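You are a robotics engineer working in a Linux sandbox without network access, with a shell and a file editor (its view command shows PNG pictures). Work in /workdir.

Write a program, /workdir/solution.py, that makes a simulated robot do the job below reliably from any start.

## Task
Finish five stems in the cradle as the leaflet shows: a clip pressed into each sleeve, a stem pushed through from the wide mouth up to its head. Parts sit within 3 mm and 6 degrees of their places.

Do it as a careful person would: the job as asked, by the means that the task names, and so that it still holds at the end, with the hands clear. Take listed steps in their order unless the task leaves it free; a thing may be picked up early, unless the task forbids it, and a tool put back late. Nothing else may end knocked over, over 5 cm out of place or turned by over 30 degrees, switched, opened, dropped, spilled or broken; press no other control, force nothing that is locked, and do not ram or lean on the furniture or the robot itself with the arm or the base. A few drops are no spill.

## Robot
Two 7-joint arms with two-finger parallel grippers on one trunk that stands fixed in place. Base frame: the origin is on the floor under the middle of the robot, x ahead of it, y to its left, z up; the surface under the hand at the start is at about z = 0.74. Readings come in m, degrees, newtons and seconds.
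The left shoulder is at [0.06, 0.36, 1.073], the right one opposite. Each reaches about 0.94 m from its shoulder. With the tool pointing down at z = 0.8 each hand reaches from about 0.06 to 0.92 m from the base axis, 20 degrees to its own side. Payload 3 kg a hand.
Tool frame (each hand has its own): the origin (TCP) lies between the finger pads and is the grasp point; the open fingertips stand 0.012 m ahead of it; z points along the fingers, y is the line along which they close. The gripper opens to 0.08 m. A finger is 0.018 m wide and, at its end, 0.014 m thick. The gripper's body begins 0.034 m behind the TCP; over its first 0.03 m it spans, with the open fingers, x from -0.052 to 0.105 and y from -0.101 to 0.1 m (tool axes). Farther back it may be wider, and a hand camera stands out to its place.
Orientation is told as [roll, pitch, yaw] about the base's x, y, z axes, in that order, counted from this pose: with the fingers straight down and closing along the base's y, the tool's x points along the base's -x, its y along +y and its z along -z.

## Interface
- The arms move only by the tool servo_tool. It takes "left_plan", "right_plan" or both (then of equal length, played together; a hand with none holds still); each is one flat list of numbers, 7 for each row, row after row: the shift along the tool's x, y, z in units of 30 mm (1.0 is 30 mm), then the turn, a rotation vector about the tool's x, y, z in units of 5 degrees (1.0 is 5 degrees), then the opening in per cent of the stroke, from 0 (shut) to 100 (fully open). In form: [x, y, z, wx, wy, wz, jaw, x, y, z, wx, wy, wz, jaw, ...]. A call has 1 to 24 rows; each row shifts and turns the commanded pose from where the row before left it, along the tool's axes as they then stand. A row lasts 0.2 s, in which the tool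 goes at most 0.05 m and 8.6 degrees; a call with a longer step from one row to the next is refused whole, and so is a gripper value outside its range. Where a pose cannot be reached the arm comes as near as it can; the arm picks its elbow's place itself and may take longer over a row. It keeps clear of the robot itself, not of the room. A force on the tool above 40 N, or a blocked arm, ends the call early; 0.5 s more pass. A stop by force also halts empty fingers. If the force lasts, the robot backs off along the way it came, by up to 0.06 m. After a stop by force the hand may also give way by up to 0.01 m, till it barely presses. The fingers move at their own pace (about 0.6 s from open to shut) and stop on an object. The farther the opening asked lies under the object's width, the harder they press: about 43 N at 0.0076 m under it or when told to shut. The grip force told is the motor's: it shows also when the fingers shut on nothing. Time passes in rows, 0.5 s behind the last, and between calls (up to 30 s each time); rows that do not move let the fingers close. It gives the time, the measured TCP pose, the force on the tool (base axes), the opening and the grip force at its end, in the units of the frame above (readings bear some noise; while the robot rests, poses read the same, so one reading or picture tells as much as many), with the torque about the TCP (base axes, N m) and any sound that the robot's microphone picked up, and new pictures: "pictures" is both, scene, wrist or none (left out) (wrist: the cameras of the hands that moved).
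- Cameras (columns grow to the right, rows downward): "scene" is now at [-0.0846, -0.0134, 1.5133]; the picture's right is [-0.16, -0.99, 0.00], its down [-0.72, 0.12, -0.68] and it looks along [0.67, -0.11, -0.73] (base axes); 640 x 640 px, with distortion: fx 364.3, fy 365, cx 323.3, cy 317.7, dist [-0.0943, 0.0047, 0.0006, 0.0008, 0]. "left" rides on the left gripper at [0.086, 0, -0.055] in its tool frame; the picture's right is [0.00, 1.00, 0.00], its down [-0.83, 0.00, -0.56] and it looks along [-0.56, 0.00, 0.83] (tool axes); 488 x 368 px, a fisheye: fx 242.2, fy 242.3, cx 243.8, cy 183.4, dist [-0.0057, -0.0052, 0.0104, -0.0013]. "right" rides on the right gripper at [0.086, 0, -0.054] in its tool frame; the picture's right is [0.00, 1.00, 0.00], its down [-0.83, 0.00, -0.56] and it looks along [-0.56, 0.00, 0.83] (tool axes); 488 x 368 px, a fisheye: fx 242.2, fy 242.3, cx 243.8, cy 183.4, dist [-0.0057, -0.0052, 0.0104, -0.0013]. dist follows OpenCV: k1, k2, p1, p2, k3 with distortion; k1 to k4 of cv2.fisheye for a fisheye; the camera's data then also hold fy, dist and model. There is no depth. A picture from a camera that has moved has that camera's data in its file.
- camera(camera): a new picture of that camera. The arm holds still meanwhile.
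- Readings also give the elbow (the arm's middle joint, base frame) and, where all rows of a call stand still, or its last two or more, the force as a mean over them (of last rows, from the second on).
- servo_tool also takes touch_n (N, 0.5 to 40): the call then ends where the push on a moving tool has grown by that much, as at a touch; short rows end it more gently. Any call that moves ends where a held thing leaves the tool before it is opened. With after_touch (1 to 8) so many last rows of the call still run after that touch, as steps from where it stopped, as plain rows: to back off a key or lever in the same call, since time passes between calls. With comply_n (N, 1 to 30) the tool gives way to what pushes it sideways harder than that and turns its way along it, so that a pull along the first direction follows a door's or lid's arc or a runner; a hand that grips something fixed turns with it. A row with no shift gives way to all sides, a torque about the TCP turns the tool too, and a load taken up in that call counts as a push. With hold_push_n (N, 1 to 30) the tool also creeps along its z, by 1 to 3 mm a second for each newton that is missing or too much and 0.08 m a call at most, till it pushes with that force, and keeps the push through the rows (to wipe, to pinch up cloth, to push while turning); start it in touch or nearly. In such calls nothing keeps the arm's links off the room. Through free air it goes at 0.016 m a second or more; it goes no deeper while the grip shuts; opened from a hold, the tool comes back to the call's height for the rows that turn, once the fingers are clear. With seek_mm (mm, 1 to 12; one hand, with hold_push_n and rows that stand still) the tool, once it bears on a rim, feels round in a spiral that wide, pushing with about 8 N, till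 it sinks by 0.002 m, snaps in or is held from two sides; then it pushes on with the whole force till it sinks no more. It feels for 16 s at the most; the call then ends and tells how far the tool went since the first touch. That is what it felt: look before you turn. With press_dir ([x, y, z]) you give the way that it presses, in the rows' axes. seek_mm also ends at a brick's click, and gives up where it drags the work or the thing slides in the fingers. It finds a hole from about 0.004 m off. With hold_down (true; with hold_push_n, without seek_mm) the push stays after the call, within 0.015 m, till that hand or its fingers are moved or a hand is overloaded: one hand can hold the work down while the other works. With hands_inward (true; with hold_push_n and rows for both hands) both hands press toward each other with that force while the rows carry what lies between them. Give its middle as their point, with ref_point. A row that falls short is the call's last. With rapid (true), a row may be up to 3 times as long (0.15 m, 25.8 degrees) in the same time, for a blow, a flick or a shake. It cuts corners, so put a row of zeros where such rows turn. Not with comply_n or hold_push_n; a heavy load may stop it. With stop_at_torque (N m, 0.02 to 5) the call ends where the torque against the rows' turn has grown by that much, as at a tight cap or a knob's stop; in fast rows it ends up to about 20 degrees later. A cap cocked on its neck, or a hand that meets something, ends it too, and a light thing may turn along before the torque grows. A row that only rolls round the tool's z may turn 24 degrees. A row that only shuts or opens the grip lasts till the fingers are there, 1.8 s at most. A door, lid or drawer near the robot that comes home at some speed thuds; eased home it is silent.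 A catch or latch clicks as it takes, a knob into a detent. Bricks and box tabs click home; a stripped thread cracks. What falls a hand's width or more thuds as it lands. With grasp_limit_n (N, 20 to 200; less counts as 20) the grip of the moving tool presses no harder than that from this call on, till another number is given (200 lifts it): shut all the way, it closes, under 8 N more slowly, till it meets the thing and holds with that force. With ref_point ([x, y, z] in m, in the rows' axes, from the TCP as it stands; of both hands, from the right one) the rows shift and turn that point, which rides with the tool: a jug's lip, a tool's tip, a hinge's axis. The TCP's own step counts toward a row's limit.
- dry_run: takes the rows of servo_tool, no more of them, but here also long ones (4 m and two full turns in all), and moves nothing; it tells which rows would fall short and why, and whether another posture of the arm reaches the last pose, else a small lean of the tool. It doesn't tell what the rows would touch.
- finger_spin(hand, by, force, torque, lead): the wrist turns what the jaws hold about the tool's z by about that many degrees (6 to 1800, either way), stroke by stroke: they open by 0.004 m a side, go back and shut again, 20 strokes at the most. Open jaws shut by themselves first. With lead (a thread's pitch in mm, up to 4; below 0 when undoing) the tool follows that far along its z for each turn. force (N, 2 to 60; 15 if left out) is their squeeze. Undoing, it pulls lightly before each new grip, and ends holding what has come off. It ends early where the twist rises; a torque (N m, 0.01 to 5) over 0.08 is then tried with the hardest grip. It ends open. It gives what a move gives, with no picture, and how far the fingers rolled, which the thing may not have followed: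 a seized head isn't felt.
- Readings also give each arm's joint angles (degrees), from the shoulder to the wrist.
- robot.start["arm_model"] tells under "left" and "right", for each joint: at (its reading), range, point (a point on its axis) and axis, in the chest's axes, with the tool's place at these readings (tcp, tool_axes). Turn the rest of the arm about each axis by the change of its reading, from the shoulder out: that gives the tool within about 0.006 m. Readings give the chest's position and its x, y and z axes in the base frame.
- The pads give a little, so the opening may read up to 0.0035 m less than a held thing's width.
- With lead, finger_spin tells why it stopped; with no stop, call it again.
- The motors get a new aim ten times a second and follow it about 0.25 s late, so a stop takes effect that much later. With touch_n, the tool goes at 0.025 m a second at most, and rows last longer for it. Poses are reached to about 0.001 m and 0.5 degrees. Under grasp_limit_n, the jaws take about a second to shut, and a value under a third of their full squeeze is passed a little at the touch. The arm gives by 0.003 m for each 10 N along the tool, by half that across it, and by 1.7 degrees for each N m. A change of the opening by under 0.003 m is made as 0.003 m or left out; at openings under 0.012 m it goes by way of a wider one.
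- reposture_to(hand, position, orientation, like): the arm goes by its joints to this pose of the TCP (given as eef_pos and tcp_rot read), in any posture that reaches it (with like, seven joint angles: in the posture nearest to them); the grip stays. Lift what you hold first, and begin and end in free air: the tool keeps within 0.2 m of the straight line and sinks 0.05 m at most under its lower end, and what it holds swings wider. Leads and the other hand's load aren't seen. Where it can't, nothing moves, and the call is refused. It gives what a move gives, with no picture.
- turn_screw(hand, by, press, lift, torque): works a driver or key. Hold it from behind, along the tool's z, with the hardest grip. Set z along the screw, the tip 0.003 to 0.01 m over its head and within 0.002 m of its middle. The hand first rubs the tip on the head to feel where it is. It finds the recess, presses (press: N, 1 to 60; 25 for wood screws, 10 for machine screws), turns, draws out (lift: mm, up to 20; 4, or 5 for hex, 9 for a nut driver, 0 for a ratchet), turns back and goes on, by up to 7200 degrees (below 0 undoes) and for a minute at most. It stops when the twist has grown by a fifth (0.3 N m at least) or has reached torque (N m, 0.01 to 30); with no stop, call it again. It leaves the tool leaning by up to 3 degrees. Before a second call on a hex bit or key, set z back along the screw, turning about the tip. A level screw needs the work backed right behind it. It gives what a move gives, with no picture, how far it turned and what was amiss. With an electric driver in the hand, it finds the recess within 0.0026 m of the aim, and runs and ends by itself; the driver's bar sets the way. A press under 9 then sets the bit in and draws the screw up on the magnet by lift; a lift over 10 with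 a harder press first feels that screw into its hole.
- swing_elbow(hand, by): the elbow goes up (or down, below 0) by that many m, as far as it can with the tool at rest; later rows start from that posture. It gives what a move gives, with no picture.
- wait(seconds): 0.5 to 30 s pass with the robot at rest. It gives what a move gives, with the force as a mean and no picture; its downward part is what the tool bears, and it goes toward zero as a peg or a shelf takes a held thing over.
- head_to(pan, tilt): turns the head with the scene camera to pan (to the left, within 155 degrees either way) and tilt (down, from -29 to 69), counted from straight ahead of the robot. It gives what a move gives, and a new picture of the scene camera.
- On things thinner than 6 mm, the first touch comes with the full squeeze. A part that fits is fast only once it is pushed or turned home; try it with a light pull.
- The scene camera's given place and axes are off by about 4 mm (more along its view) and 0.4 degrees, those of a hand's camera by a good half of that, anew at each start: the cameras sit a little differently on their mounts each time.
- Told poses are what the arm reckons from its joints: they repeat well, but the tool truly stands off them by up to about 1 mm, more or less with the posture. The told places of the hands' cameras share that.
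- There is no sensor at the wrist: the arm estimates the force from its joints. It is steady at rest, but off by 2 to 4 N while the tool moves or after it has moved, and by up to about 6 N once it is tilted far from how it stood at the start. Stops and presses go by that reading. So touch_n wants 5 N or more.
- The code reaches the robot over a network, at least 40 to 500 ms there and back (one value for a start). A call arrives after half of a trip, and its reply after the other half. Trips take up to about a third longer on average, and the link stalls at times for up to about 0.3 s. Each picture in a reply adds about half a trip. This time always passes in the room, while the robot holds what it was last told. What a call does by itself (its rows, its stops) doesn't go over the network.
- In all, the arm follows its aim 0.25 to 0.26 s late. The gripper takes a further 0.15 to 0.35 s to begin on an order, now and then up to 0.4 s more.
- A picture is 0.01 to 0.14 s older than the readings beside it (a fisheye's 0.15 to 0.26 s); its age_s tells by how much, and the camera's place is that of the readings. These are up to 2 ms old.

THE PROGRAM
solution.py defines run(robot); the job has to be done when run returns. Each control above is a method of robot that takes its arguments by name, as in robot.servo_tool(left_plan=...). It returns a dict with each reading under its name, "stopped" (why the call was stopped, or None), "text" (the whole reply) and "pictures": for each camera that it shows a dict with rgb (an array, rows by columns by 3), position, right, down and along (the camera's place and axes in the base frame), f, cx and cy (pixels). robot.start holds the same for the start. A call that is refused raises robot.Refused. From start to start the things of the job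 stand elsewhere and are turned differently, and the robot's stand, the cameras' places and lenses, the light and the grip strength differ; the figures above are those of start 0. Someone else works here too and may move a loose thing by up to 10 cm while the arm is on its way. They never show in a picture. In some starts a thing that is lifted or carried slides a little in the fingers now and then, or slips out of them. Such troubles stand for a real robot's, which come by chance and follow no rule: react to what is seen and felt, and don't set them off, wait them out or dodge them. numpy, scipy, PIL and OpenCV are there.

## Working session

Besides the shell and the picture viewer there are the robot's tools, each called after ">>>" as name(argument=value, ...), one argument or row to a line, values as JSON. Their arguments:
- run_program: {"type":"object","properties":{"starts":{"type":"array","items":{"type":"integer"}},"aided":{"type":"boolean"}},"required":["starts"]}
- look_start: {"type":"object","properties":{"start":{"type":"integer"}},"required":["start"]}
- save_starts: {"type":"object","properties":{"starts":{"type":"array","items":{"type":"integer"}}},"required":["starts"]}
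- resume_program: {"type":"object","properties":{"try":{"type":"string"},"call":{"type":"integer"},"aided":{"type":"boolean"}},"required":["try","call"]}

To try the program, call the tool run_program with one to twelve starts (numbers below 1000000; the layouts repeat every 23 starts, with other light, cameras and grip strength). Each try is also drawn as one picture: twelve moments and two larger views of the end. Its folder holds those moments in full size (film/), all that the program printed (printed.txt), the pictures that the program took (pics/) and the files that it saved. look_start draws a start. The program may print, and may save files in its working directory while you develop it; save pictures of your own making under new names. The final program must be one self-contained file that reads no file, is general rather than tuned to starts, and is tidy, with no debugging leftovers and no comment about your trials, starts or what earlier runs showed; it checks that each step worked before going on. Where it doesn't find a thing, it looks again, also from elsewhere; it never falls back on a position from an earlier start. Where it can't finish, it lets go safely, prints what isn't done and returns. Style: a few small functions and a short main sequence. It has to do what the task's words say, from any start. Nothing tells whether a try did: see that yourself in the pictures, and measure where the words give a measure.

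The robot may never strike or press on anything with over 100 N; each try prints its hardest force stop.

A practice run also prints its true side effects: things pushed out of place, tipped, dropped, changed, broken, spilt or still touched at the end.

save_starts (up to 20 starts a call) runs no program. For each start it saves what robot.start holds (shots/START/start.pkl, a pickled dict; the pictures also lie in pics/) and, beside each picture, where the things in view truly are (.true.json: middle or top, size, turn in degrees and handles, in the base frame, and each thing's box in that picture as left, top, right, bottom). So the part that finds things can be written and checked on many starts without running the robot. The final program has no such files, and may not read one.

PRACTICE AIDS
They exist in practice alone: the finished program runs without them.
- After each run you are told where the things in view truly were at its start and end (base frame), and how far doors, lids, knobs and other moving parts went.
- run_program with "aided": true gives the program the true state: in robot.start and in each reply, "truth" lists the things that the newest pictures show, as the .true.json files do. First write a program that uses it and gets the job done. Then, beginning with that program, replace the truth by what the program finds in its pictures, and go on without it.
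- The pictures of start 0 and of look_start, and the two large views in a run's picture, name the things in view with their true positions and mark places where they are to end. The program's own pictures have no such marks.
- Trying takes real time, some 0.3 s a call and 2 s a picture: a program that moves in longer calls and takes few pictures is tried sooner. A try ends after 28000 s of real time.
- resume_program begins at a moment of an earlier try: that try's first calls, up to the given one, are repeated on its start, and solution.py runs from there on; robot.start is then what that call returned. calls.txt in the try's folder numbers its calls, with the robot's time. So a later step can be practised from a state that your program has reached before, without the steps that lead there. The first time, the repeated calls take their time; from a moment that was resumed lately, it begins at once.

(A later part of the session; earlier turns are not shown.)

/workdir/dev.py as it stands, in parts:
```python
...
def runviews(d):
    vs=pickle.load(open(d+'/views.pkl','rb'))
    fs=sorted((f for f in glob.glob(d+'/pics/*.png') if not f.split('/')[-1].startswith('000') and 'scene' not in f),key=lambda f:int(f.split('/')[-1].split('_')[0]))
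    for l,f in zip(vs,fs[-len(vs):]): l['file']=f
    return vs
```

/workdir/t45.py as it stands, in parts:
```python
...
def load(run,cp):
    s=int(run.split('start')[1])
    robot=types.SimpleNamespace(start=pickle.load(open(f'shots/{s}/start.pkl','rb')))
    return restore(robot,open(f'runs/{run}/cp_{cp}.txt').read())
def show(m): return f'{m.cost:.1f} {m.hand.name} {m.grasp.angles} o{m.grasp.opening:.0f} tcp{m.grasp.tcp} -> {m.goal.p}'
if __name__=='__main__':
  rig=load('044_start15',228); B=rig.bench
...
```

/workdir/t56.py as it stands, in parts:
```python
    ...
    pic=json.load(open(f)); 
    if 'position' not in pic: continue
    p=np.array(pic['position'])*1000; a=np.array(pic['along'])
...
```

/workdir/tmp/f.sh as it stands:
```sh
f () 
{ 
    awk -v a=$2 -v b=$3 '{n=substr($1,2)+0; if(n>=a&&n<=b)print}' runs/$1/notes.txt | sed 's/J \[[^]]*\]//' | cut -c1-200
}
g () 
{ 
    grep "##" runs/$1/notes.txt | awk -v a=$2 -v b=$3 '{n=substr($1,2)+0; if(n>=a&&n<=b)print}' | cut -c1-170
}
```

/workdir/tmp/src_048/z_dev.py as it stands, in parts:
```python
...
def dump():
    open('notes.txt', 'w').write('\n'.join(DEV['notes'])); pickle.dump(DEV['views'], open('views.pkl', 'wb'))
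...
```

```bash
cd /workdir; cat src/h_stems.py; cat src/z_dev.py
```

```text
# ---------------------------------------------------------------- stems

MOUTH, ALONG = np.array([-34.0, 0, 0]), np.array([1.0, 0, 0])
HEAD, HINGE, READY = np.zeros(3), 203 * ALONG, 228
STEM_LEVELS = (REST_HEIGHT, TABLE + 4)
DODGES = [(3, -2), (3, 1), (0, -2.5), (0, 1.5), (-1.5, -0.5), (4.5, -1), (1.5, -4), (1.5, 3), (-3, -2.5), (-3, 1.5), (1, -1)]


def look_at_stem(rig, hand, stem, along, sides):
    """A picture of a place on a stem, with the camera so far to one of its sides."""
    view = rig.look_at(stem.at([along, 0, 0]), grid((0, 45, 90), sides, (135, 160)) @ turn('z', stem.yaw).T, [hand])
    if not view:
        raise Mishap
    return view


def meet(view, point, origin, normal):
    """Where the camera's ray through the point meets a plane."""
    return view.place + (point - view.place) * ((origin - view.place) @ normal) / ((point - view.place) @ normal)


def triangulate(above, side, shaft, point):
    """Where a point of a stem is that one view shows: the other view's line of the shaft tells its height."""
    line = side.fit(shaft, [0, 15, 7], side.unlike_stem)
    if line.score < 0.3:
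        raise Mishap
    return meet(above, point, side.place, np.cross(line.p - side.place, heading(line.yaw)))


def plan_stem(rig, stem, sleeve, doubt):
    """The best grasp. Its goal is home, unless the hand would have to roll to reach that: then it lets go short."""
    room, moves = Room(rig.bench.heights(stem), doubt), []
    stages = [(STEM_GRASPS, stem)] + [(STEM_HOLDS, stem_in(sleeve, short, -3)) for short in range(235, 110, -15)]
    for short in (30, 45, 60, 75, 90, 105):
        move = room.cheapest([rig.right], stem, *stages, (STEM_HOLDS, stem_in(sleeve, short, -1.5)))
        moves.append(replace(move, cost=move.cost + 2 + (short / 70) ** 4))
    home = room.cheapest([rig.right], stem, *stages, (STEM_HOLDS, stem_in(sleeve, 12)), (STEM_HOLDS, stem_in(sleeve, 0, 14)))
    if home.end[1][2] > -7:
        moves.append(replace(home, goal=stem_in(sleeve, 0, -0.5), end=(home.end[0] - 14.5 * UP, home.end[1])))
    return min(moves, key=cost_of)


def in_lane(bench):
    """The loose stems that the cord of another would be dragged over on its way into the cradle."""
    return [stem for stem in bench.loose('stem') if bench.cradle.local(stem.at([HEAD, HINGE]))[:, 1].max() > -415]


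def next_stem(bench, stems, doubt):
    """While the lane has to be cleared, the outermost stem in it; else the innermost of all."""
    lane = [stem for stem in in_lane(bench) if stem in stems] * (len(in_lane(bench)) > 1)
    return max(lane or stems, key=lambda stem: stem.at(HINGE / 2)[1] * (-1 if lane else 1) + 60 * doubt * np.random.random())


def choose_stem(rig, doubt):
    """Looks afresh at the stem that is next, from above and from a side; gives it, and whether it lies level."""
    bench = rig.bench
    middle = next_stem(bench, bench.loose('stem'), doubt).at([70, 0, 0])
    above = rig.look_down(middle + np.random.uniform(-15, 15, 3) * doubt, [200, 230, 260], [rig.right])
    seen = bench.stems(above, 0.55 - 0.05 * doubt) if above else []
    bench.things = [thing for thing in bench.things if thing.kind != 'stem' or apart(thing.at([70, 0, 0]), middle) > 20]
    bench.note(seen)
    seen = [stem for stem in seen if stem in bench.things and apart(stem.at([70, 0, 0]), middle) < 125]
    if not seen:
        return None, False
    stem = next_stem(bench, seen, doubt)
    side = look_at_stem(rig, rig.right, stem, 30, (-115, 115))
    stem.p = triangulate(above, side, Thing('shaft', stem.at([88, 0, 0]), stem.yaw), stem.p)
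    seen = fit_stem(side, fit_stem(side, stem, [14, 0, 0]), [2, 2, 1])
    height = min(STEM_LEVELS, key=lambda height: abs(height - stem.p[2]))
    if seen.score < 0.35 or abs(height - stem.p[2]) > 2.8:
        stem.p[2] = max(stem.p[2] - 3 * doubt * np.random.random(), TABLE + 4)
        return stem, False
    stem.p = np.r_[stem.at([stem.local(seen.p)[0], 0, 0])[:2], height]
    return stem, True


def set_aside(rig, stem, doubt):
    """Lays a stem on the table beyond the lane, its cord trailed out behind it; True if that was done."""
    hand, heights = rig.right, rig.bench.heights(stem)
    places = [Thing('stem', rig.bench.cradle.at([-110, y, 4.8]), rig.bench.cradle.yaw) for y in range(-540, -399, 35)]
    ground = level(np.arange(-15, 230, 3), np.arange(-21, 22, 3), 0)
    place = min(places, key=lambda place: (heights[cell_of(place.at(ground))] > TABLE).sum())
    move = Room(heights, doubt).cheapest([hand], stem, (STEM_CARRIES, stem), (STEM_CARRIES, place))
    if move.cost == np.inf or not take(rig, move):
        return False
    p, angles = pose_on(place, move.grasp)
    angles[0] = hand.reach(p, angles)[1]
    way = [(np.r_[p[:2], hand.aim[2]] - behind * heading(place.yaw), angles) for behind in (120, 0)]
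    done = hand.follow(way, step=20, swing=4, rest=1) and hand.holds()
    if done:
        hand.lower(p)
        hand.grip(move.grasp.opening)
    hand.rise(25, step=10)
    rig.bench.note([place if done else replace(stem, p=stem.p + (hand.p - move.start[0]) * [1, 1, 0])])
    return done


def roll_stem(rig, stem):
    """Rolls a stem a quarter turn towards its freer side, under the shut fingers' tip."""
    level_tip = PRESSES[PRESSES.cost == 0]
    others = [stem.local(other.p)[1] for other in rig.bench.loose('stem') if other is not stem]
    travel = 11 if min(others, key=abs, default=1) < 0 else -11
    stages = [(level_tip, replace(stem, p=stem.at([85, aside, 2.5]))) for aside in (-travel / 4, travel * 3 / 4)]
    move = Room(rig.bench.heights(stem)).cheapest([rig.right], stem, *stages)
    if move.cost < np.inf:
        drag(rig, replace(move, goal=stem))


def take_flat(rig, move):
    """Takes a stem by its head. One that the jaws feel to stand on edge is put down again and rolled over."""
    if not take(rig, move):
        return False
    if abs(move.hand.gap - 10.3) < 1.3:
        return True
    move.hand.lower(move.start[0])
    move.hand.let_go()
    rig.bench.note([move.part])
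    roll_stem(rig, move.part)
    return False


def fetch_stem(rig, sleeve):
    """Clears the lane of all other stems, and gets one into the right hand with its head flat between the jaws."""
    bench, doubt = rig.bench, 0
    for _ in range(20):
        if not bench.loose('stem'):
            spots = bench.cradle.at(grid((-110, 40), (-470, -270, -70), [0])) + np.random.uniform(-30, 30, 3)
            rig.note_all(filter(None, [rig.look_down(spot, [220, 260]) for spot in spots]))
            continue
        stem, lies_level = choose_stem(rig, doubt)
        if stem:
            move, crowded = plan_stem(rig, stem, sleeve, doubt), set(in_lane(bench)) - {stem}
            if crowded or move.cost == np.inf or not lies_level:
                doubt *= not set_aside(rig, stem, doubt)
            elif take_flat(rig, move):
                return move
        doubt = min(doubt + 0.25, 2)
    raise Unfinished('no stem could be taken')


def swing_stem(hand, p, angles):
    """Swings the held stem round just above the table, its tip on a straight way, and trails its cord out on the way to p."""
    turned, height = np.r_[hand.reach(p, angles)[1], angles[1:]], max(p[2], hand.aim[2]) + 18
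    ends = [q + HINGE[0] * heading(a[0]) for q, a in ((hand.aim, hand.angles), (p - 60 * heading(angles[0]), turned))]
    way = [(np.r_[hinge[:2], height] - HINGE[0] * heading(between[0]), between)
           for hinge, between in zip(np.linspace(*ends, 8), np.linspace(hand.angles, turned, 8))]
    return hand.follow(way + [(np.r_[p[:2], height], turned)], step=22, swing=4.5, rest=1) and hand.holds() and hand.lower(p)


def sight_tip(rig, move, sleeve):
    """Looks at the stem that is held ready with the other hand's camera: its tip's hinge and end, as they stand to the sleeve."""
    ready = stem_in(sleeve, READY)
    above, side = [look_at_stem(rig, rig.left, ready, 200, sides) for sides in ((0, -20, 20), (-115, 115))]
    line = above.fit(Thing('shaft', ready.at([140, 0, 0]), ready.yaw), [0, 15, 5], above.unlike_stem)
    tip, landmark = fit_tip(above, line), above.fit(sleeve, [3, 3, 0])
    hinge, felt = triangulate(above, side, line, tip.p), move.carried(HINGE)
    if min(line.score, tip.score, landmark.score) < 0.3 or np.linalg.norm(hinge - ready.at(HINGE)) > 28:
        raise Mishap
    if abs(hinge[2] - felt[2]) < 3.5:
        hinge = meet(above, tip.p, (hinge + 2 * felt) / 3, UP)
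    end = meet(above, tip.at([22, 0, 0]), hinge, turn('ZX', [ready.yaw, move.end[1][2]])[:, 2])
    return hinge + sleeve.p - landmark.p, end + sleeve.p - landmark.p


def comb_tip(rig, move, sleeve, hinge):
    """Straightens the held stem's folded tip: in the nearest lane, it is drawn back between the other hand's pads."""
    hand, start, forward = move.hand, move.hand.aim, heading(sleeve.yaw)
    shift = rig.bench.stations[-1].seat.p - sleeve.p
    stem = Thing('stem', hinge + shift - HINGE[0] * forward, sleeve.yaw)
    p, angles = Room(rig.bench.heights()).cheapest([rig.left], stem, (COMBS, stem)).start
    rig.left.rise(25)
    if hand.go(start + shift, step=15, rest=1) and rig.travel(rig.left, p, angles, jaw=26) and rig.left.lower(p):
        rig.left.grip(9)
        hand.go(hand.aim - 50 * forward, step=4, touch_n=7)
    rig.left.grip(26)
    rig.left.rise(30, step=10)
    hand.follow([(start - 50 * forward, hand.angles), (start, hand.angles)], step=15, rest=1)


def steady(rig, sleeve):
    """Holds a sleeve down in its seat with the left hand's fingertip, clear of the right hand's lane."""
    hand, heights = rig.left, rig.bench.heights()
    paint(heights, sleeve.at(grid((-400, -100), (-130, 130), [400])))
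    move = Room(heights).cheapest([hand], sleeve, (PRESSES, replace(sleeve, p=sleeve.at([2, 0, 19]))))
    p, angles = move.start
    if move.cost == np.inf or not rig.travel(hand, p, angles, jaw=0):
        return rig.park(hand)
    if hand.lower(p - 7 * UP):
        hand.rise(-3.5, step=1.5)


def feed(hand, sleeve, to_hand, side):
    """Feeds the shaft's blunt end through the bore; where it catches, it is drawn back and tried a little to each side."""
    for aside, higher in DODGES:
        hinge = sleeve.local(hand.p - to_hand)
        if hand.go(hand.aim + (40 - hinge[0]) * heading(sleeve.yaw), step=2.2, touch_n=7):
            return True
        depth = sleeve.local(hand.p - to_hand)[0]
        if depth < MOUTH[0] - 4:
            break
        back = [hand.aim - 4 * heading(sleeve.yaw), sleeve.at([depth - 4, side * aside, higher]) + to_hand]
        hand.follow([(p, hand.angles) for p in back], rest=1)
    return False


def enter(move, sleeve, hinge, end):
    """Lines the held stem up with the sleeve, leads its hinged tip into the mouth and on through the bore; False if it misses."""
    hand, in_tool = move.hand, (hinge - move.hand.p) @ move.hand.axes
    straighten = Rotation.align_vectors([heading(sleeve.yaw)], [hinge - move.carried(HEAD)])[0].as_matrix()
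    angles, bent = angles_of(straighten @ attitude(hand.angles), hand.angles[0]), unit(straighten @ (end - hinge)) @ turn('z', sleeve.yaw)
    side = np.sign(bent[1])
    way = sleeve.at(MOUTH - [30 * bent, 18 * bent, 16 * unit(bent + ALONG), (11, -2.5 * side, 0.5), (6, -1.5 * side, 0.7)])
    hand.go(way[0] - straighten @ hand.axes @ in_tool, angles, step=5)
    to_hand = -hand.axes @ in_tool
    hand.settle(way[0] + to_hand, 0.7)
    if not hand.follow([(p + to_hand + hand.aim - hand.p, angles) for p in way[1:]], step=2.5, rest=1, touch_n=7):
        return False
    hand.settle(way[-1] + to_hand, 0.7)
    return feed(hand, sleeve, to_hand, side)


def level_out(move, sleeve):
    """Brings a threaded stem's head onto the sleeve's axis, from above, so that the stem bears down on the sleeve."""
    hand = move.hand
    on_axis = hand.aim + sleeve.at(sleeve.local(move.carried(HEAD)) * ALONG) - move.carried(HEAD)
    hand.follow([(on_axis + higher * UP, hand.angles) for higher in (1.5, -0.5)], step=2, rest=1)


def thread(rig, move, sleeve, start):
    """Gets the held stem's tip through the sleeve, which the other hand holds meanwhile."""
    for attempt in range(4):
        hinge, end = sight_tip(rig, move, sleeve)
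        if attempt < 3 and unit(end - hinge) @ heading(sleeve.yaw) < 0.78:
            comb_tip(rig, move, sleeve, hinge)
            continue
        steady(rig, sleeve)
        if enter(move, sleeve, hinge, end):
            level_out(move, sleeve)
            rig.left.rise(20, step=10)
            return rig.park(rig.left)
        drawn_back = move.hand.go(start, step=8, rest=1) and move.hand.holds()
        rig.left.rise(20, step=10)
        if not drawn_back:
            break
    raise Mishap


def push_on(move, sleeve):
    """Pushes a threaded stem to its goal. It rides a little low, lest it lift the sleeve off its seat."""
    hand, forward = move.hand, heading(sleeve.yaw)
    near = move.goal.p - 14 * forward + hand.p - move.carried(HEAD)
    if not hand.go(near + hand.aim - hand.p - 0.5 * UP, touch_n=7) and apart(hand.p, near) > 20:
        raise Mishap
    hand.settle(near, 0.6)
    hand.go(hand.aim + 17 * forward, step=2, touch_n=7)


def set_upright(rig, sleeve, side):
    """Turns a sleeve that has rolled over in its seat upright again: a pad pushes its pocket on top, a fingertip settles it."""
    stages = [(NUDGES, Thing('pad', sleeve.at([1.5, side * off, 3]), sleeve.yaw - side * 90)) for off in (13.5, 6)]
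    move = Room(np.maximum(rig.bench.fixed, rig.bench.leaflet)).cheapest(rig.hands, sleeve, *stages)
    hand, (p, angles) = move.hand, move.start
    if move.cost < np.inf and rig.travel(hand, p, angles, jaw=26) and hand.lower(p):
        hand.follow([(hand.aim + move.end[0] - p + rise * UP, hand.angles) for rise in (0, 7)], step=1.5)
        hand.rise(20, step=10)
    steady(rig, sleeve)
    stroke = [(rig.left.aim - side * by * heading(sleeve.yaw + 90), rig.left.angles) for by in (4, -2, 0)]
    rig.left.follow(stroke, step=1.5, rest=1)
    rig.left.rise(20, step=10)


def found_upright(rig, sleeve):
    """Looks at a sleeve from straight above, and sets it upright if it is not."""
    view = rig.look_down(sleeve.p, [120, 150, 190])
    side = view and rolled_over(view, view.fit(sleeve, [3, 3, 2]))
    if side:
        set_upright(rig, sleeve, side)
    return not side


def sight_head(rig, sleeve, short):
    """The stem that is in an upright sleeve, how far its head still is from the mouth, and whether it lies flat."""
    for heights in ([120, 150, 190], [140, 170], [190, 230], [120, 150]):
        if view := rig.look_down(stem_in(sleeve, short).at([15, 0, 0]), heights):
            seen, stem = view.fit(sleeve, [3, 3, 2]), stem_in(sleeve, short)
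            for reach in ([20, 2, 0], [2, 2, 1]):
                stem = fit_stem(view, stem, reach, seen)
            upright = not rolled_over(view, seen) or found_upright(rig, sleeve)
            if upright and min(stem.score, seen.score) > 0.4 and apart(seen.p, sleeve.p) < 3.5:
                return stem, -stem_in(seen).local(stem.p)[0], roll_of(view, stem) == 0
    raise Unfinished('a stem is not seen to lie in its sleeve')


def push_home(rig, sleeve, stem):
    """Pushes the stem on with a fingertip, till its head is felt to meet the sleeve."""
    behind = replace(stem, p=stem.at([-6, 0, 0]))
    move = Room(rig.bench.heights()).cheapest([rig.right, rig.left], stem, (PUSHES, behind), (PUSHES, stem_in(sleeve, 3)))
    hand, (p, angles) = move.hand, move.start
    if move.cost < np.inf and rig.travel(hand, p, angles, jaw=0) and hand.lower(p):
        hand.go(hand.aim + move.end[0] - p + 7 * heading(sleeve.yaw), touch_n=6)
        hand.go(hand.p - 3 * heading(sleeve.yaw))
        hand.rise(25, step=10)


def put_back(rig, move, start):
    """Draws a held stem out of the sleeve, and lays it where it was taken."""
    hand = move.hand
    rig.park(rig.left)
    if hand.holds():
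        hand.go(np.r_[start[:2], hand.aim[2]], step=8)
        swing_stem(hand, *move.start)
    hand.let_go()
    rig.bench.note([move.part])


def release_stem(rig, move, sleeve):
    """Lets go of a threaded stem; gives it as it lies and how short it is. If it has rolled over, it is gripped again."""
    hand, p, angles, head = move.hand, move.hand.p, move.hand.angles, move.carried(HEAD)
    hand.grip(17)
    hand.go(hand.aim - 25 * hand.axes[:, 2], step=8)
    stem, short, flat = sight_head(rig, sleeve, -stem_in(sleeve).local(head)[0])
    if not flat:
        p = p - stem.local(head)[0] * heading(sleeve.yaw)
        if rig.travel(hand, p, angles, jaw=19) and hand.lower(p):
            hand.grip(0)
        raise Mishap
    return stem, short


def insert_stem(rig, stations):
    """Pushes a stem through the sleeve of the first of these stations, till its head is seen to be home."""
    sleeve = stations[0].sleeve
    move = fetch_stem(rig, sleeve)
    start = move.end[0] + stem_in(sleeve, READY).p - move.goal.p
    try:
        if not swing_stem(move.hand, start, move.end[1]):
            raise Mishap
        thread(rig, move, sleeve, start)
        push_on(move, sleeve)
        stem, short = release_stem(rig, move, sleeve)
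    except Mishap:
        put_back(rig, move, start)
        raise
    for _ in range(3):
        if short > 1.8:
            push_home(rig, sleeve, stem)
            stem, short, _ = sight_head(rig, sleeve, 0)
    if short > 2.5:
        raise Unfinished('a stem does not go home')
    stations[0].stem = True


# ================================================================ DEV ONLY
import pickle, time, base64, zlib
np.set_printoptions(precision=1, suppress=True, linewidth=170)
DEV = dict(calls=0, truth=[], log=[], views=[], notes=[])
def note(*a):
    DEV['notes'].append(f"[{DEV['calls']}] " + ' '.join(map(str, a)))
def say(*a):
    note(*a); print(DEV['notes'][-1])
class Proxy:
    def __init__(self, robot):
        self.r = robot; self.start = robot.start; self.Refused = robot.Refused
    def __getattr__(self, name):
        f = getattr(self.r, name)
        def call(**k):
            reply = f(**k); DEV['calls'] += 1
            if name == 'camera':
                DEV['truth'] = reply.get('truth') or []
                DEV['views'].append(dict(call=DEV['calls'], hand=k['camera'], truth=DEV['truth'], tag=DEV.get('tag')))
            else:
                h = k.get('hand') or ('left' if 'left_plan' in k else 'right')
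                heard = [l for l in reply['text'].split('\n') if 'heard' in l or 'reach' in l]
                note(h[0], len(k.get(h + '_plan', [])) // 7, np.array(reply[h + '_eef_pos']) * 1000, np.array(reply[h + '_tcp_rot']), 'F', np.array(reply[h + '_contact_force']),
                     'gap %.1f' % (reply[h + '_finger_gap'] * 1000), 'J', np.array(reply[h + '_joint angles']).round().astype(int), {a: b for a, b in k.items() if 'plan' not in a} or '', reply['stopped'] or '', heard or '')
            return reply
        return call
TRUE_NAME = dict(slee='bare sleeve', clip='roller clip', stem='bare stem')
def true_of(part):
    ts = [t for t in DEV['truth'] if t['name'] == TRUE_NAME[part.kind[:4]]]
    if not ts: return None
    mid = part.at([101.5, 0, 0]) if part.kind == 'stem' else part.p
    t = min(ts, key=lambda t: apart(np.array(t['centre']) * 1000, mid))
    return Thing(part.kind, np.array(t['centre']) * 1000, t['yaw'], t)
def versus(part):
    t = true_of(part)
    if t is None: return f'{part.kind} {part.p} {part.yaw:.0f} s{part.score:.2f} no truth'
    return f'{part.kind} {part.p} {part.yaw:.0f} s{part.score:.2f} err {part.p - t.p} {wrap(part.yaw - t.yaw):.0f}'
_look = Hand.look
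def _logged_look(self):
    v = _look(self); DEV['views'][-1].update(gap=self.gap, tcp=self.p, offset=np.zeros(3), camera_place=self.camera_place.copy(), camera_axes=self.camera_axes); return v
Hand.look = _logged_look
def dump():
    open('notes.txt', 'w').write('\n'.join(DEV['notes'])); pickle.dump(DEV['views'], open('views.pkl', 'wb'))
def traced(name, describe, loud=False, tag=None):
    f = globals()[name]
    def g(*a, **k):
        if tag: DEV['tag'] = tag(*a)
        t0 = time.time()
        try: r = f(*a, **k)
        except Mishap: say('## MISHAP in', name); raise
        (say if loud else note)('##', name, describe(r, *a), f'{time.time() - t0:.0f}s')
        if tag: DEV['tag'] = None
        return r
    globals()[name] = g
traced('inspect', lambda r, rig, part, *a: versus(r[0]) + ' ' + r[1].name if r[0] else f'GONE {part.kind} {part.p} {part.score:.2f}', tag=lambda rig, part, *a: part.kind[:4])
traced('plan', lambda m, rig, part, goals, *a: f'{m.cost:.1f} {m.hand.name} {m.grasp.angles} o{m.grasp.opening:.0f} -> {"GOAL" if m.goal in goals else m.goal.kind} {m.goal.p} {m.goal.yaw:.0f}')
traced('take', lambda r, rig, m: f'{r} gap {m.hand.gap:.1f}')
traced('in_hand', lambda r, view, m: versus(r) + f' shift {m.goal.local(r.p - view.tcp + m.end[0])}')
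traced('seat_sleeve', lambda r, rig, ss: str([s.seat.p[1].round(1) for s in ss[:1]]) +  ' '.join(f'{versus(s.sleeve)} true {true_of(s.sleeve) and true_of(s.sleeve).p}' for s in ss if s.sleeve))
traced('press_clip', lambda r, rig, ss: ' '.join(f'snap {s.seat.p}' for s in ss if s.clip))
traced('insert_stem', lambda *a: 'done')
traced('recover', lambda *a: '')
traced('check_sleeves', lambda r, rig: str([s.sleeve and s.seat.local(s.sleeve.p)[:2].round(1).tolist() for s in rig.bench.stations]))
STEPS.update(sleeve=seat_sleeve, clip=press_clip, stem=insert_stem)
def tr(name, near):
    ts = [t for t in DEV['truth'] if t['name'] == name]
    if not ts: return 'none'
    t = min(ts, key=lambda t: np.linalg.norm(np.array(t.get('pivot', t['centre'])) * 1000 - near))
    return f"{np.array(t['pivot']) * 1000} bend {t['now']} ax {t['axis']}" if 'pivot' in t else f"{np.array(t['centre']) * 1000} y{t['yaw']} t{t['tilt']} z{t['foot_top_z']}"
def allstems():
    return ' | '.join(f"{(np.array(t['centre'])*1000).round().astype(int)} y{t['yaw']:.0f} t{t['tilt']}" for t in sorted([t for t in DEV['truth'] if t['name'] == 'bare stem'], key=lambda t: -t['centre'][1]))
traced('choose_stem', lambda r, rig, *a: f"n{len(rig.bench.loose('stem'))} " + (f"mid {r[0].at([101.5, 0, 0])} {r[0].yaw:.1f} s{r[0].score:.2f} level {r[1]}" if r[0] else 'NONE') + f" true {allstems()}", tag=lambda *a: 'stem')
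traced('fetch_stem', lambda m, rig, sl: f"{m.cost:.1f} {m.end[1]} short {-stem_in(sl).local(m.goal.p)[0]:.0f}")
traced('set_aside', lambda r, *a: f'{r}')
traced('roll_stem', lambda *a: '', loud=True)
traced('set_upright', lambda *a: '', loud=True)
traced('comb_tip', lambda *a: '', loud=True)
traced('put_back', lambda *a: '')
traced('swing_stem', lambda r, *a: f'{r}')
traced('thread', lambda r, rig, m, sl, *a: f'head {stem_in(sl).local(m.carried(HEAD))}')
traced('push_on', lambda r, m, sl, *a: f'head {stem_in(sl).local(m.carried(HEAD))}')
traced('steady', lambda r, rig, sl: f'{rig.left.p} {rig.left.angles}')
traced('feed', lambda r, hand, sl, to, *a: f'{r} {sl.local(hand.p - to)}')

traced('enter', lambda r, *a: f'{r}')
traced('sight_tip', lambda r, *a: f"{r[0]} {r[1]} felt {a[1].carried(HINGE)} head {a[1].carried(HEAD)} true {tr('white tip', r[0])} | {tr('bare stem', r[0] - [0, 101, 0])} | {tr('bare sleeve', a[2].p)} bend {wrap(bearing(r[1] - r[0]) - 90):.0f}", tag=lambda *a: 'held')
traced('sight_head', lambda r, rig, sl, *a: f"short {r[1]:.1f} flat {r[2]} mid {r[0].at([101.5, 0, 0])} {r[0].yaw:.1f} s{r[0].score:.2f} true {tr('bare stem', r[0].at([101.5, 0, 0]))} sleeve {tr('bare sleeve', sl.p)}", tag=lambda *a: 'head')
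def checkpoint(rig):
    B = rig.bench; tup = lambda t: t and (t.kind, t.p, float(t.yaw), float(t.score))
    st = dict(hands=[{k: v for k, v in h.__dict__.items() if k != 'robot'} for h in rig.hands], cradle=tup(B.cradle),
              things=list(map(tup, B.things)), stations=[(tup(s.seat), tup(s.sleeve), s.clip, s.stem) for s in B.stations], leaflet=B.leaflet, fixed=B.fixed, in_the_way=B.in_the_way, calls=DEV['calls'])
    open(f"cp_{DEV['calls']}.txt", 'w').write(base64.b64encode(zlib.compress(pickle.dumps(st), 9)).decode())
def restore(robot, text):
    st = pickle.loads(zlib.decompress(base64.b64decode(text))); rig = Rig.__new__(Rig); rig.hands = []
    for d in st['hands']:
        h = Hand.__new__(Hand); h.snaps = 0; h.swivel = 0; h.__dict__.update(d); h.camera_place = h.camera_place + h.__dict__.pop('camera_offset', 0); h.robot = robot; rig.hands.append(h)
    rig.left, rig.right = rig.hands; rig.bench = B = Bench(); B.cradle = Thing(*st['cradle']); DEV['calls'] = st['calls']
    B.things = [Thing(*t) for t in st['things']]
    if 'stations' in st: B.stations = [Station(Thing(*a), b and Thing(*b), c, d) for a, b, c, d in st['stations']]
    else:
        sl = sorted([Thing(*t) for t in st['seated'] if t[0] == 'sleeve'], key=lambda t: -t.p[0])
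        B.stations = [Station(Thing('sleeve', B.cradle.at([x, 0, 35.5]), B.cradle.yaw + 90), replace(s, p=s.p + 0.5 * UP), True) for x, s in zip((90, 45, 0, -45, -90), sl)]
    B.leaflet, B.fixed, B.in_the_way = st['leaflet'], st['fixed'], st['in_the_way']
    return rig

_missing = missing
def missing(bench):
    if 'rig' in DEV and not any(h.holds() for h in DEV['rig'].hands) and DEV.get('cp') != DEV['calls']: checkpoint(DEV['rig']); DEV['cp'] = DEV['calls']
    return _missing(bench)
_Rig_init = Rig.__init__
def _init(self, robot):
    if 'CP' in globals() and robot.start['t'] > 1:
        self.__dict__.update(restore(robot, CP).__dict__); self.survey = lambda: None
        for k in self.hands: k.read(robot.start); k.sync()
    else: _Rig_init(self, robot)
    DEV['rig'] = self
Rig.__init__ = _init
_run = run
def run(robot):
    t0 = time.time()
    try: _run(Proxy(robot))
    finally:
        if DEV.get('final', True) and 'rig' in DEV:
            try:
                DEV['rig'].look_down(DEV['rig'].bench.cradle.at([0, 30, 0]), [220, 250]); DEV['rig'].park(DEV['rig'].left); DEV['rig'].park(DEV['rig'].right)
                for n in ('bare sleeve', 'roller clip', 'bare stem'):
                    note('## END', n, ' | '.join(f"{(np.array(t['centre'])*1000).round().astype(int)} y{t['yaw']:.0f} t{t['tilt']}" for t in sorted([t for t in DEV['truth'] if t['name'] == n], key=lambda t: -t['centre'][0])))
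            except Exception as e: note('## END failed', e)
        say('## real', int(time.time() - t0)); dump()
_press = Hand.press
def _logged_press(self):
    p0 = self.p; r = _press(self); note('## press', r, p0); return r
Hand.press = _logged_press
traced('drag', lambda r, rig, m: '')
```

```bash
cd /workdir; ls runs | tail -20; . tmp/f.sh; f 049_start11 364 380; echo; g 049_start12 225 300
```

```text
042_start2
043_start2
044_start15
044_start4
044_start7
045_start2
046_start2
047_start2
048_start1
048_start15
048_start3
048_start5
049_start11
049_start12
049_start13
049_start16
049_start17
049_start18
049_start8
049_start9
[364] l 2 [726.   34.8 803.4] [   0.2   34.9 -179.9] F [ 4.1 -0.3 -0.2] gap 10.5    
[365] l 2 [726.   34.7 803.4] [   0.2   34.8 -179.9] F [ 4.6 -0.2 -0.2] gap 10.5    
[366] l 2 [725.9  34.7 804.4] [   0.2   34.8 -179.9] F [4.8 0.7 0. ] gap 10.5    
[367] l 2 [726.8  35.1 804. ] [   0.2   34.8 -179.9] F [4.  1.9 0.1] gap 10.5    
[368] l 2 [726.1  34.8 804.3] [   0.2   34.8 -179.9] F [ 3.9  2.  -0.1] gap 10.5    
[369] l 2 [725.8  34.5 800.8] [   0.2   34.8 -179.9] F [2.  2.2 1.4] gap 10.5    
[370] l 3 [725.8  34.2 800.4] [   0.2   35.1 -179.9] F [2.4 3.5 7.2] gap 10.5    
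[371] l 2 [725.6  34.1 799.9] [   0.4   35.2 -179.9] F [ 1.7  2.7 11.5] gap 10.5    
[372] l 2 [725.6  34.7 799.6] [   0.4   35.3 -179.8] F [ 0.7  3.  16.5] gap 10.5    ['heard: snap']
[373] l 4 [725.7  34.5 800.7] [   0.2   34.8 -179.9] F [3.5 2.  1.3] gap 10.5    ['heard: pop']
[373] ## press True [725.8  34.5 800.8]
[374] l 1 [725.6  34.5 800.7] [   0.2   34.8 -179.9] F [3.7 2.  0.5] gap 23.4    
[375] l 2 [726.2  34.7 821. ] [   0.2   34.8 -179.9] F [ 1.9 -0.1 -1.8] gap 23.4    
[375] ## press_clip snap [726.1  33.8 775.5] 69s
[376] l 5 [707.9  35.  854.7] [  0.   20.1 179.9] F [1.6 1.8 1. ] gap 79.8    
[377] l 2 [707.9  35.  854.5] [  0.   20.1 179.9] F [1.7 1.7 1. ] gap 79.8    
[378] ## check_sleeves [[-0.1, 0.4], [-0.3, 0.5], [0.0, 1.0], [-1.0, 0.5], [-1.3, 0.9]] 7s
[379] l 19 [ 479.7  539.7 1019.7] [   0.    -0.2 -147.1] F [-0.4  1.7 -1.4] gap 79.8    
[380] r 13 [ 686.8 -258.8  874.4] [  0.   19.8 149.9] F [-0.3 -1.   0. ] gap 80.1    

[229] ## take True gap 67.8 15s
[233] ## in_hand sleeve [725.  -66.5 802.4] 90 s0.68 err [-0.  -0.5 -0.6] -0 shift [0.  0.6 0. ] 0s
[248] ## seat_sleeve [np.float64(-66.5)]sleeve [725.1 -66.4 775.5] 91 s0.61 err [ 0.1 -0.4 -0.5] 1 true [725. -66. 776.] 96s
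[251] ## inspect sleeve [639.9  64.1 747.9] 72 s0.58 err [ 0.9  0.1 -3.1] 0 left 7s
[251] ## plan 1.7 left [90. 25.  0.] o80 -> GOAL [680.6 -66.5 775.5] 90 0s
[258] ## take True gap 68.3 19s
[261] ## in_hand sleeve [677.3 -66.4 802.4] 90 s0.56 err [-1.7 -0.4 -3.6] 2 shift [-0.   2.3 -0. ] 0s
[273] ## seat_sleeve [np.float64(-66.5)]sleeve [680.3 -66.8 775.5] 90 s0.60 err [ 0.3  0.2 -0.5] 0 true [680. -67. 776.] 62s
[278] ## inspect clip [ 865.5 -179.   742.5] 37 s0.63 err [ 0.5 -0.   0.5] 0 right 18s
[278] ## plan 2.6 right [90. 35.  0.] o19 -> GOAL [860.1 -64.  785.5] 90 0s
[284] ## take True gap 10.4 14s
[287] ## in_hand clip [846.3 -63.5 801.7] 90 s0.73 err [ 0.3  0.5 -0.3] 0 shift [-0.   0.2  0. ] 0s
[297] ## press True [860.3 -63.1 801.3]
[299] ## press_clip snap [860.6 -66.6 775.5] 68s
```

```bash
cd /workdir; cat tv.py crop.py; ls *.py shots | head -100
```

```text
from dev import *
import time,types
exec(''.join(open(f).read() for f in ['src/a_geometry.py','src/b_vision.py']+(['src/c_find.py'] if os.path.exists('src/c_find.py') else [])))
np.set_printoptions(precision=1,suppress=True,linewidth=170)
OFFS=pickle.load(open('tmp/offs.pkl','rb'))
_st={}
def fakehand(s,name,gap,off=None):
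    if s not in _st: _st[s]=pickle.load(open(f'shots/{s}/start.pkl','rb'))
    st=_st[s]; p=np.array(st[name+'_eef_pos'])*1000; R=turn('xyz',st[name+'_tcp_rot'])@FINGERS_DOWN
    cp,ca=camera_pose(st['pictures'][name])
    return types.SimpleNamespace(camera_place=R.T@(cp-p),camera_axes=ca@R,gap=gap,camera_offset=OFFS[s,name] if off is None else off)
def _view(pic,h,tcp=None):
    place,axes=camera_pose(pic)
    if tcp is None: tcp=place-axes.T@h.camera_axes@h.camera_place
    h.camera_place=h.camera_place+h.camera_offset
    return View(pic,h,tcp)
def mk(s,l,off=None): return _view(l['pic'],fakehand(s,l['hand'],l['gap'],off))
def truth(l,name): return [Thing(name,np.array(t['centre'])*1000,t['yaw']) for t in l['truth'] if t['name']==name]
def rv(l): return _view(loadpic(l['file']),types.SimpleNamespace(camera_place=l['camera_place'],camera_axes=l['camera_axes'],gap=l['gap'],camera_offset=l['offset']),l.get('tcp'))
def patch(v,t,z,half=11,res=0.1,gamma=0.55):
    u=np.arange(-half,half,res); pl=t.at(level(-u,-u,0)); pl[...,2]=z
    im=cv2.remap(v.picture['rgb'],v.project(pl).astype(np.float32),None,cv2.INTER_CUBIC)[...,::-1]
    return (255*(im/255.)**gamma).astype(np.uint8).copy()
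def sheet(ims,cols,out='tmp/m.png'):
    ims=list(ims)
    while len(ims)%cols: ims.append(ims[0]*0)
    cv2.imwrite(out,np.vstack([np.hstack(ims[i:i+cols]) for i in range(0,len(ims),cols)]))
def label(im,txt): cv2.putText(im,txt,(2,12),0,0.42,(0,255,255),1); return im
from tv import *
import sys
# crop.py name half  run:call[:x,y] ...
name,half=sys.argv[1],float(sys.argv[2]); ims=[]
for a in sys.argv[3:]:
    run,call,*xy=a.split(':'); ls=[l for l in runviews('runs/'+run) if l['call']<=int(call)]; l=ls[-1]; v=rv(l)
    ts=[t for t in l['truth'] if name in t['name']]; ref=np.r_[eval(xy[0]),0] if xy else v.place
    if ts:
        t=min(ts,key=lambda t:apart(np.array(t['centre'])*1000,ref)); p=np.array(t['centre'])*1000
    if not ts or xy and apart(p,ref)>30: t=dict(yaw=90,tilt='?'); p=np.r_[ref[:2],776]
    ims.append(label(patch(v,Thing('t',p,t['yaw']),p[2]+4,half=half,res=half/140),f"{run[4:]}:{l['call']} t{t['tilt']} {p.round().astype(int)}"))
sheet(ims,min(5,len(ims)))
calib_dev.py
calib_dev2.py
calib_dev3.py
crop.py
dev.py
exp_head.py
geo.py
lib0.py
lib1.py
mkcp.py
mont.py
solution.py
sub.py
t1.py
t10.py
t11.py
t12.py
t13.py
t14.py
t15.py
t16.py
t17.py
t18.py
t19.py
t2.py
t20.py
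t21.py
t22.py
t23.py
t24.py
t25.py
t26.py
t27.py
t28.py
t29.py
t3.py
t30.py
t31.py
t32.py
t33.py
t34.py
t35.py
t36.py
t37.py
t38.py
t4.py
t40.py
t41.py
t42.py
t43.py
t44.py
t45.py
t46.py
t47.py
t48.py
t49.py
t5.py
t50.py
t51.py
t52.py
t53.py
t54.py
t55.py
t56.py
t6.py
t7.py
t8.py
t9.py
t_cal.py
tv.py
up.py

shots:
0
1
10
11
12
13
14
15
16
17
18
19
2
20
21
22
3
4
5
6
7
8
9
```

```bash
cd /workdir; cat dev.py | head -40; cat > t60.py <<'E'
from tv import *
import glob
rows=[]
for run in sorted(glob.glob('runs/0[2-4]*')):
    try: ls=runviews(run)
    except Exception as e: continue
    last={}
    for l in ls:
        for t in l['truth']:
            if t['name']=='bare sleeve' and t['tilt']>12:
                key=(tuple((np.array(t['centre'])*200).round()),round(t['tilt']/10))
                last.setdefault(key,[t,[]])[1].append(l['call'])
    for k,(t,cs) in last.items(): print(run[5:],(np.array(t['centre'])*1000).round(),t['yaw'],t['tilt'],t['foot_top_z'],cs[:8])
print(t)
E
python t60.py
```

```text
import pickle,glob,json,numpy as np,cv2,os
def rundir(s): return f'runs/018_start{s}' if s<12 else f'runs/019_start{s}'
def loadpic(f):
    c=json.load(open(f.replace('.png','.json'))); c['rgb']=cv2.imread(f)[...,::-1].copy(); return c
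def survey(s):
    log=pickle.load(open(rundir(s)+'/log.pkl','rb'))
    fs=sorted(f for f in glob.glob(rundir(s)+'/pics/*.png') if not f.split('/')[-1].startswith('000'))
    for l,f in zip(log,fs): l['file']=f; l['pic']=loadpic(f)
    return log
def things(s):
    out={}
    for l in pickle.load(open(rundir(s)+'/log.pkl','rb')):
        for t in l['truth']:
            if 'centre' in t and 'yaw' in t: out[(t['name'],)+tuple(np.round(t['centre'],2) if t['name']!='roller clip' else t['centre'])]=t
    return list(out.values())
OFF=[0,50,150,100,0,100,100,50,0,100,0,100,0,100,50,150,100,100,100,100,150,100,150]
def runviews(d):
    vs=pickle.load(open(d+'/views.pkl','rb'))
    fs=sorted((f for f in glob.glob(d+'/pics/*.png') if not f.split('/')[-1].startswith('000') and 'scene' not in f),key=lambda f:int(f.split('/')[-1].split('_')[0]))
    for l,f in zip(vs,fs[-len(vs):]): l['file']=f
    return vs
025_start3 [768.  34. 777.] 90.0 47 [0.763, 0.791] [416, 420, 438, 450, 454, 469, 482]
030_start2 [838.  80. 779.] 90.0 117 [0.765, 0.792] [114, 119, 122, 125, 141, 144, 155, 161]
033_start14 [837.  33. 770.] 90.0 64 [0.743, 0.798] [509]
033_start14 [837.  39. 769.] 91.0 63 [0.743, 0.795] [512]
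035_start14 [768. -17. 777.] 90.0 46 [0.763, 0.791] [666, 670]
041_start7 [915. -28. 755.] 91.0 61 [0.735, 0.775] [140, 145, 148, 151, 154, 165, 176, 179]
042_start2 [814.  84. 777.] 91.0 46 [0.763, 0.791] [868, 871, 874, 878, 890, 894, 920, 931]
043_start2 [814.  84. 777.] 91.0 46 [0.763, 0.791] [875]
043_start2 [814.  84. 777.] 91.0 45 [0.763, 0.791] [888, 897, 909, 919]
045_start2 [814.  84. 777.] 91.0 46 [0.763, 0.791] [875]
045_start2 [817.  83. 777.] 90.0 13 [0.766, 0.788] [887, 890, 894, 899]
046_start2 [814.  84. 777.] 91.0 46 [0.763, 0.791] [875]
046_start2 [817.  83. 777.] 90.0 19 [0.765, 0.789] [898, 910]
047_start2 [814.  84. 777.] 91.0 46 [0.763, 0.791] [875]
049_start12 [639.  64. 751.] 72.0 176 [0.74, 0.762] [212, 216, 219, 224, 233, 240, 248, 251]
049_start12 [679. -66. 806.] 88.0 176 [0.796, 0.817] [261]
049_start12 [680. -67. 776.] 90.0 180 [0.767, 0.784] [273, 278, 287, 303, 308, 325, 330, 340]
049_start16 [584.  93. 758.] 36.0 19 [0.739, 0.777] [121, 125]
049_start16 [771.  31. 817.] 92.0 20 [0.798, 0.837] [139]
049_start18 [892. 410. 749.] 144.0 42 [0.736, 0.763] [46, 49, 52, 62, 69, 72, 80, 87]
049_start18 [630. 230. 749.] 1.0 42 [0.736, 0.763] [198]
049_start18 [726.  33. 808.] 91.0 42 [0.794, 0.822] [210]
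049_start18 [727.  33. 777.] 90.0 47 [0.763, 0.791] [217, 221, 251, 276, 304, 461, 520, 523]
{'name': 'tied white cord', 'centre': [0.731, -0.08, 0.755], 'corners': [[0.724, -0.017, 0.774], [0.75, -0.144, 0.741], [0.75, -0.144, 0.741], [0.724, -0.017, 0.774]], 'top_z': 0.774}
```

```bash
cd /workdir; python crop.py sleeve 42 049_start12:251:639,64 049_start12:224:639,64 049_start12:273:680,-67 049_start18:52:892,410 049_start18:198:630,230 049_start18:217:727,33 049_start12:248:725,-66 049_start12:219 049_start16:125:584,93 030_start2:119:838,80; . tmp/f.sh; g 049_start12 190 230;  g 049_start18 25 60; g 049_start18 175 222
```

```text
[196] ## inspect sleeve [569.5 154.7 747.9] 30 s0.71 err [-0.5  0.7 -0.1] -0 left 6s
[196] ## plan 0.5 right [90. 25.  0.] o80 -> GOAL [725.6 -66.5 775.5] 90 0s
[200] ## inspect sleeve [570.1 154.3 747.9] 29 s0.63 err [ 0.1  0.3 -0.1] -1 right 17s
[200] ## plan 0.5 right [90. 25.  0.] o80 -> GOAL [725.6 -66.5 775.5] 90 0s
[207] ## take True gap 67.8 29s
[208] ## MISHAP in seat_sleeve
[216] ## check_sleeves [[0.7, 0.5], [-0.2, 0.1], [-0.1, 1.6], None, None] 15s
[216] ## recover  29s
[219] ## inspect sleeve [700.1 214.2 747.9] -62 s0.54 err [ 0.1  0.2 -0.1] 0 right 7s
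[219] ## plan 0.5 left [90. 25.  0.] o80 -> GOAL [725.6 -66.5 775.5] 90 0s
[224] ## inspect sleeve [699.3 214.3 747.9] -62 s0.72 err [-0.7  0.3 -0.1] 0 left 21s
[224] ## plan 0.5 left [90. 25.  0.] o80 -> GOAL [725.6 -66.5 775.5] 90 0s
[229] ## take True gap 67.8 15s
[34] ## inspect sleeve [887.6 398.6 747.9] 146 s0.72 err [-0.4  1.6 -0.1] -0 left 14s
[34] ## plan 4.2 left [180. -15.  -0.] o28 -> sleeve [570.   73.8 747.9] 30 1s
[42] ## take True gap 13.9 13s
[43] ## MISHAP in seat_sleeve
[49] ## check_sleeves [None, None, None, None, None] 8s
[49] ## recover  14s
[52] ## inspect sleeve [718.5 333.8 747.9] -98 s0.66 err [-0.5  0.8 -0.1] -0 left 6s
[52] ## plan 1.1 left [90. 25.  0.] o80 -> GOAL [859.9  33.8 775.5] 90 0s
[58] ## take True gap 67.8 14s
[179] ## seat_sleeve [np.float64(33.8)]sleeve [680.1  33.3 775.5] 90 s0.69 err [ 0.1  0.3 -0.5] -0 true [680.  33. 776.] 53s
[182] ## inspect sleeve [891.6 411.  747.9] 143 s0.67 err [-0.4  1.  -1.1] -1 left 9s
[182] ## plan 4.2 left [180. -15.  -0.] o28 -> sleeve [630.  233.8 747.9] 0 0s
[187] ## take True gap 16.5 19s
[198] ## inspect sleeve [629.3 230.5 747.9] 0 s0.60 err [-0.7  0.5 -1.1] -1 left 6s
[198] ## plan 0.5 left [90. 25.  0.] o80 -> GOAL [724.9  33.8 775.5] 90 0s
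[206] ## take True gap 67.8 26s
[210] ## in_hand sleeve [725.   33.8 805.5] 90 s0.55 err [-1.   0.8 -2.5] -1 shift [-0.   0.9  0. ] 0s
[217] ## seat_sleeve [np.float64(33.8)]sleeve [726.2  33.9 775.5] 90 s0.57 err [-0.8  0.9 -1.5] 0 true [727.  33. 777.] 137s
[221] ## inspect clip [751.9  76.1 750.5] 175 s0.69 err [-0.1  0.1  0.5] 1 left 6s
[221] ## plan 4.9 left [97.5  0.   0. ] o19 -> clip [670.  233.8 742.5] 150 1s
```

View /workdir/tmp/m.png

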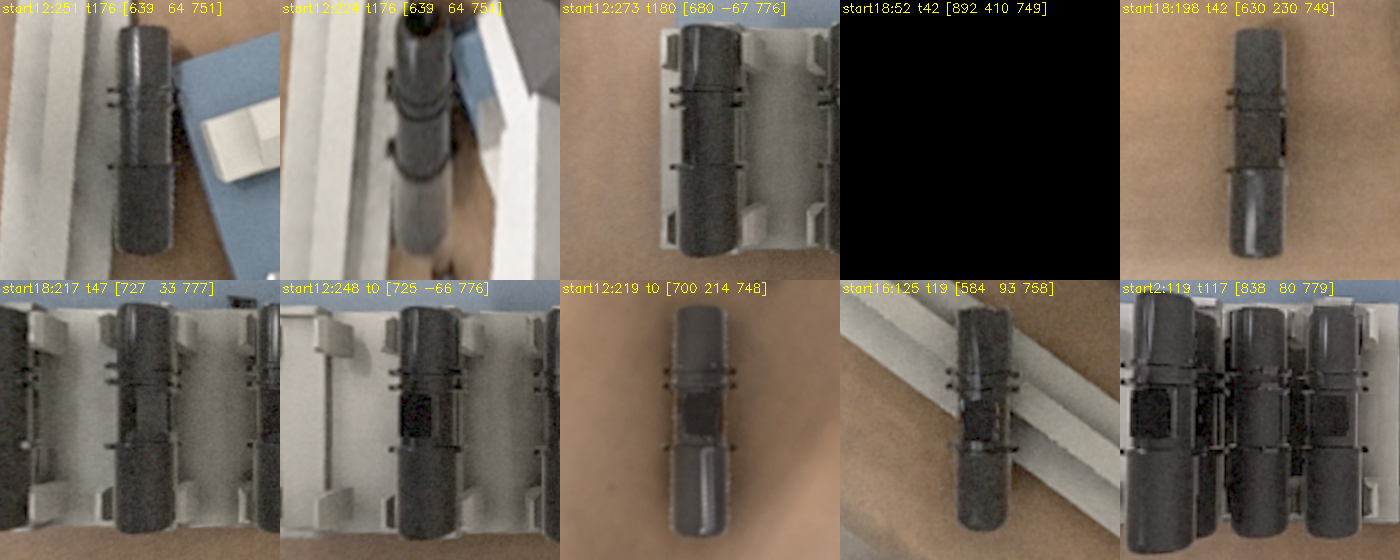

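```bash
cd /workdir; cat > t61.py <<'E'
from tv import *
import glob
from multiprocessing import Pool
def job(run):
    try: ls=runviews(run)
    except Exception as e: return []
    out=[]
    for l in ls:
        if 'file' not in l or 'camera_place' not in l: continue
        ts=[t for t in l['truth'] if t['name']=='bare sleeve' and t['centre'][2]<0.785]
        if not ts: continue
        c=json.load(open(l['file'].replace('.png','.json'))); cp=np.array(c['position'])*1000
        clips=[np.array(t['centre'])*1000 for t in l['truth'] if t['name']=='roller clip']
        for t in ts:
            p=np.array(t['centre'])*1000
            d=cp-p
            if np.hypot(*d[:2])<0.45*d[2] and d[2]<240 and not any(np.linalg.norm(q-p)<16 for q in clips):
                out.append((run,{k:v for k,v in l.items() if k!='truth'},t,d))
    return out
if __name__=='__main__':
    res=sum(Pool(8).map(job,sorted(glob.glob('runs/0[2-4]*'))),[])
    pickle.dump(res,open('tmp/sleeves.pkl','wb'))
    print(len(res),sum(r[1].get('tag')=='slee' for r in res),sum(r[2]['tilt']>12 for r in res), len({r[0].split('start')[1] for r in res}))
E
python t61.py; nproc
```

```text
1051 382 68 19
2
```

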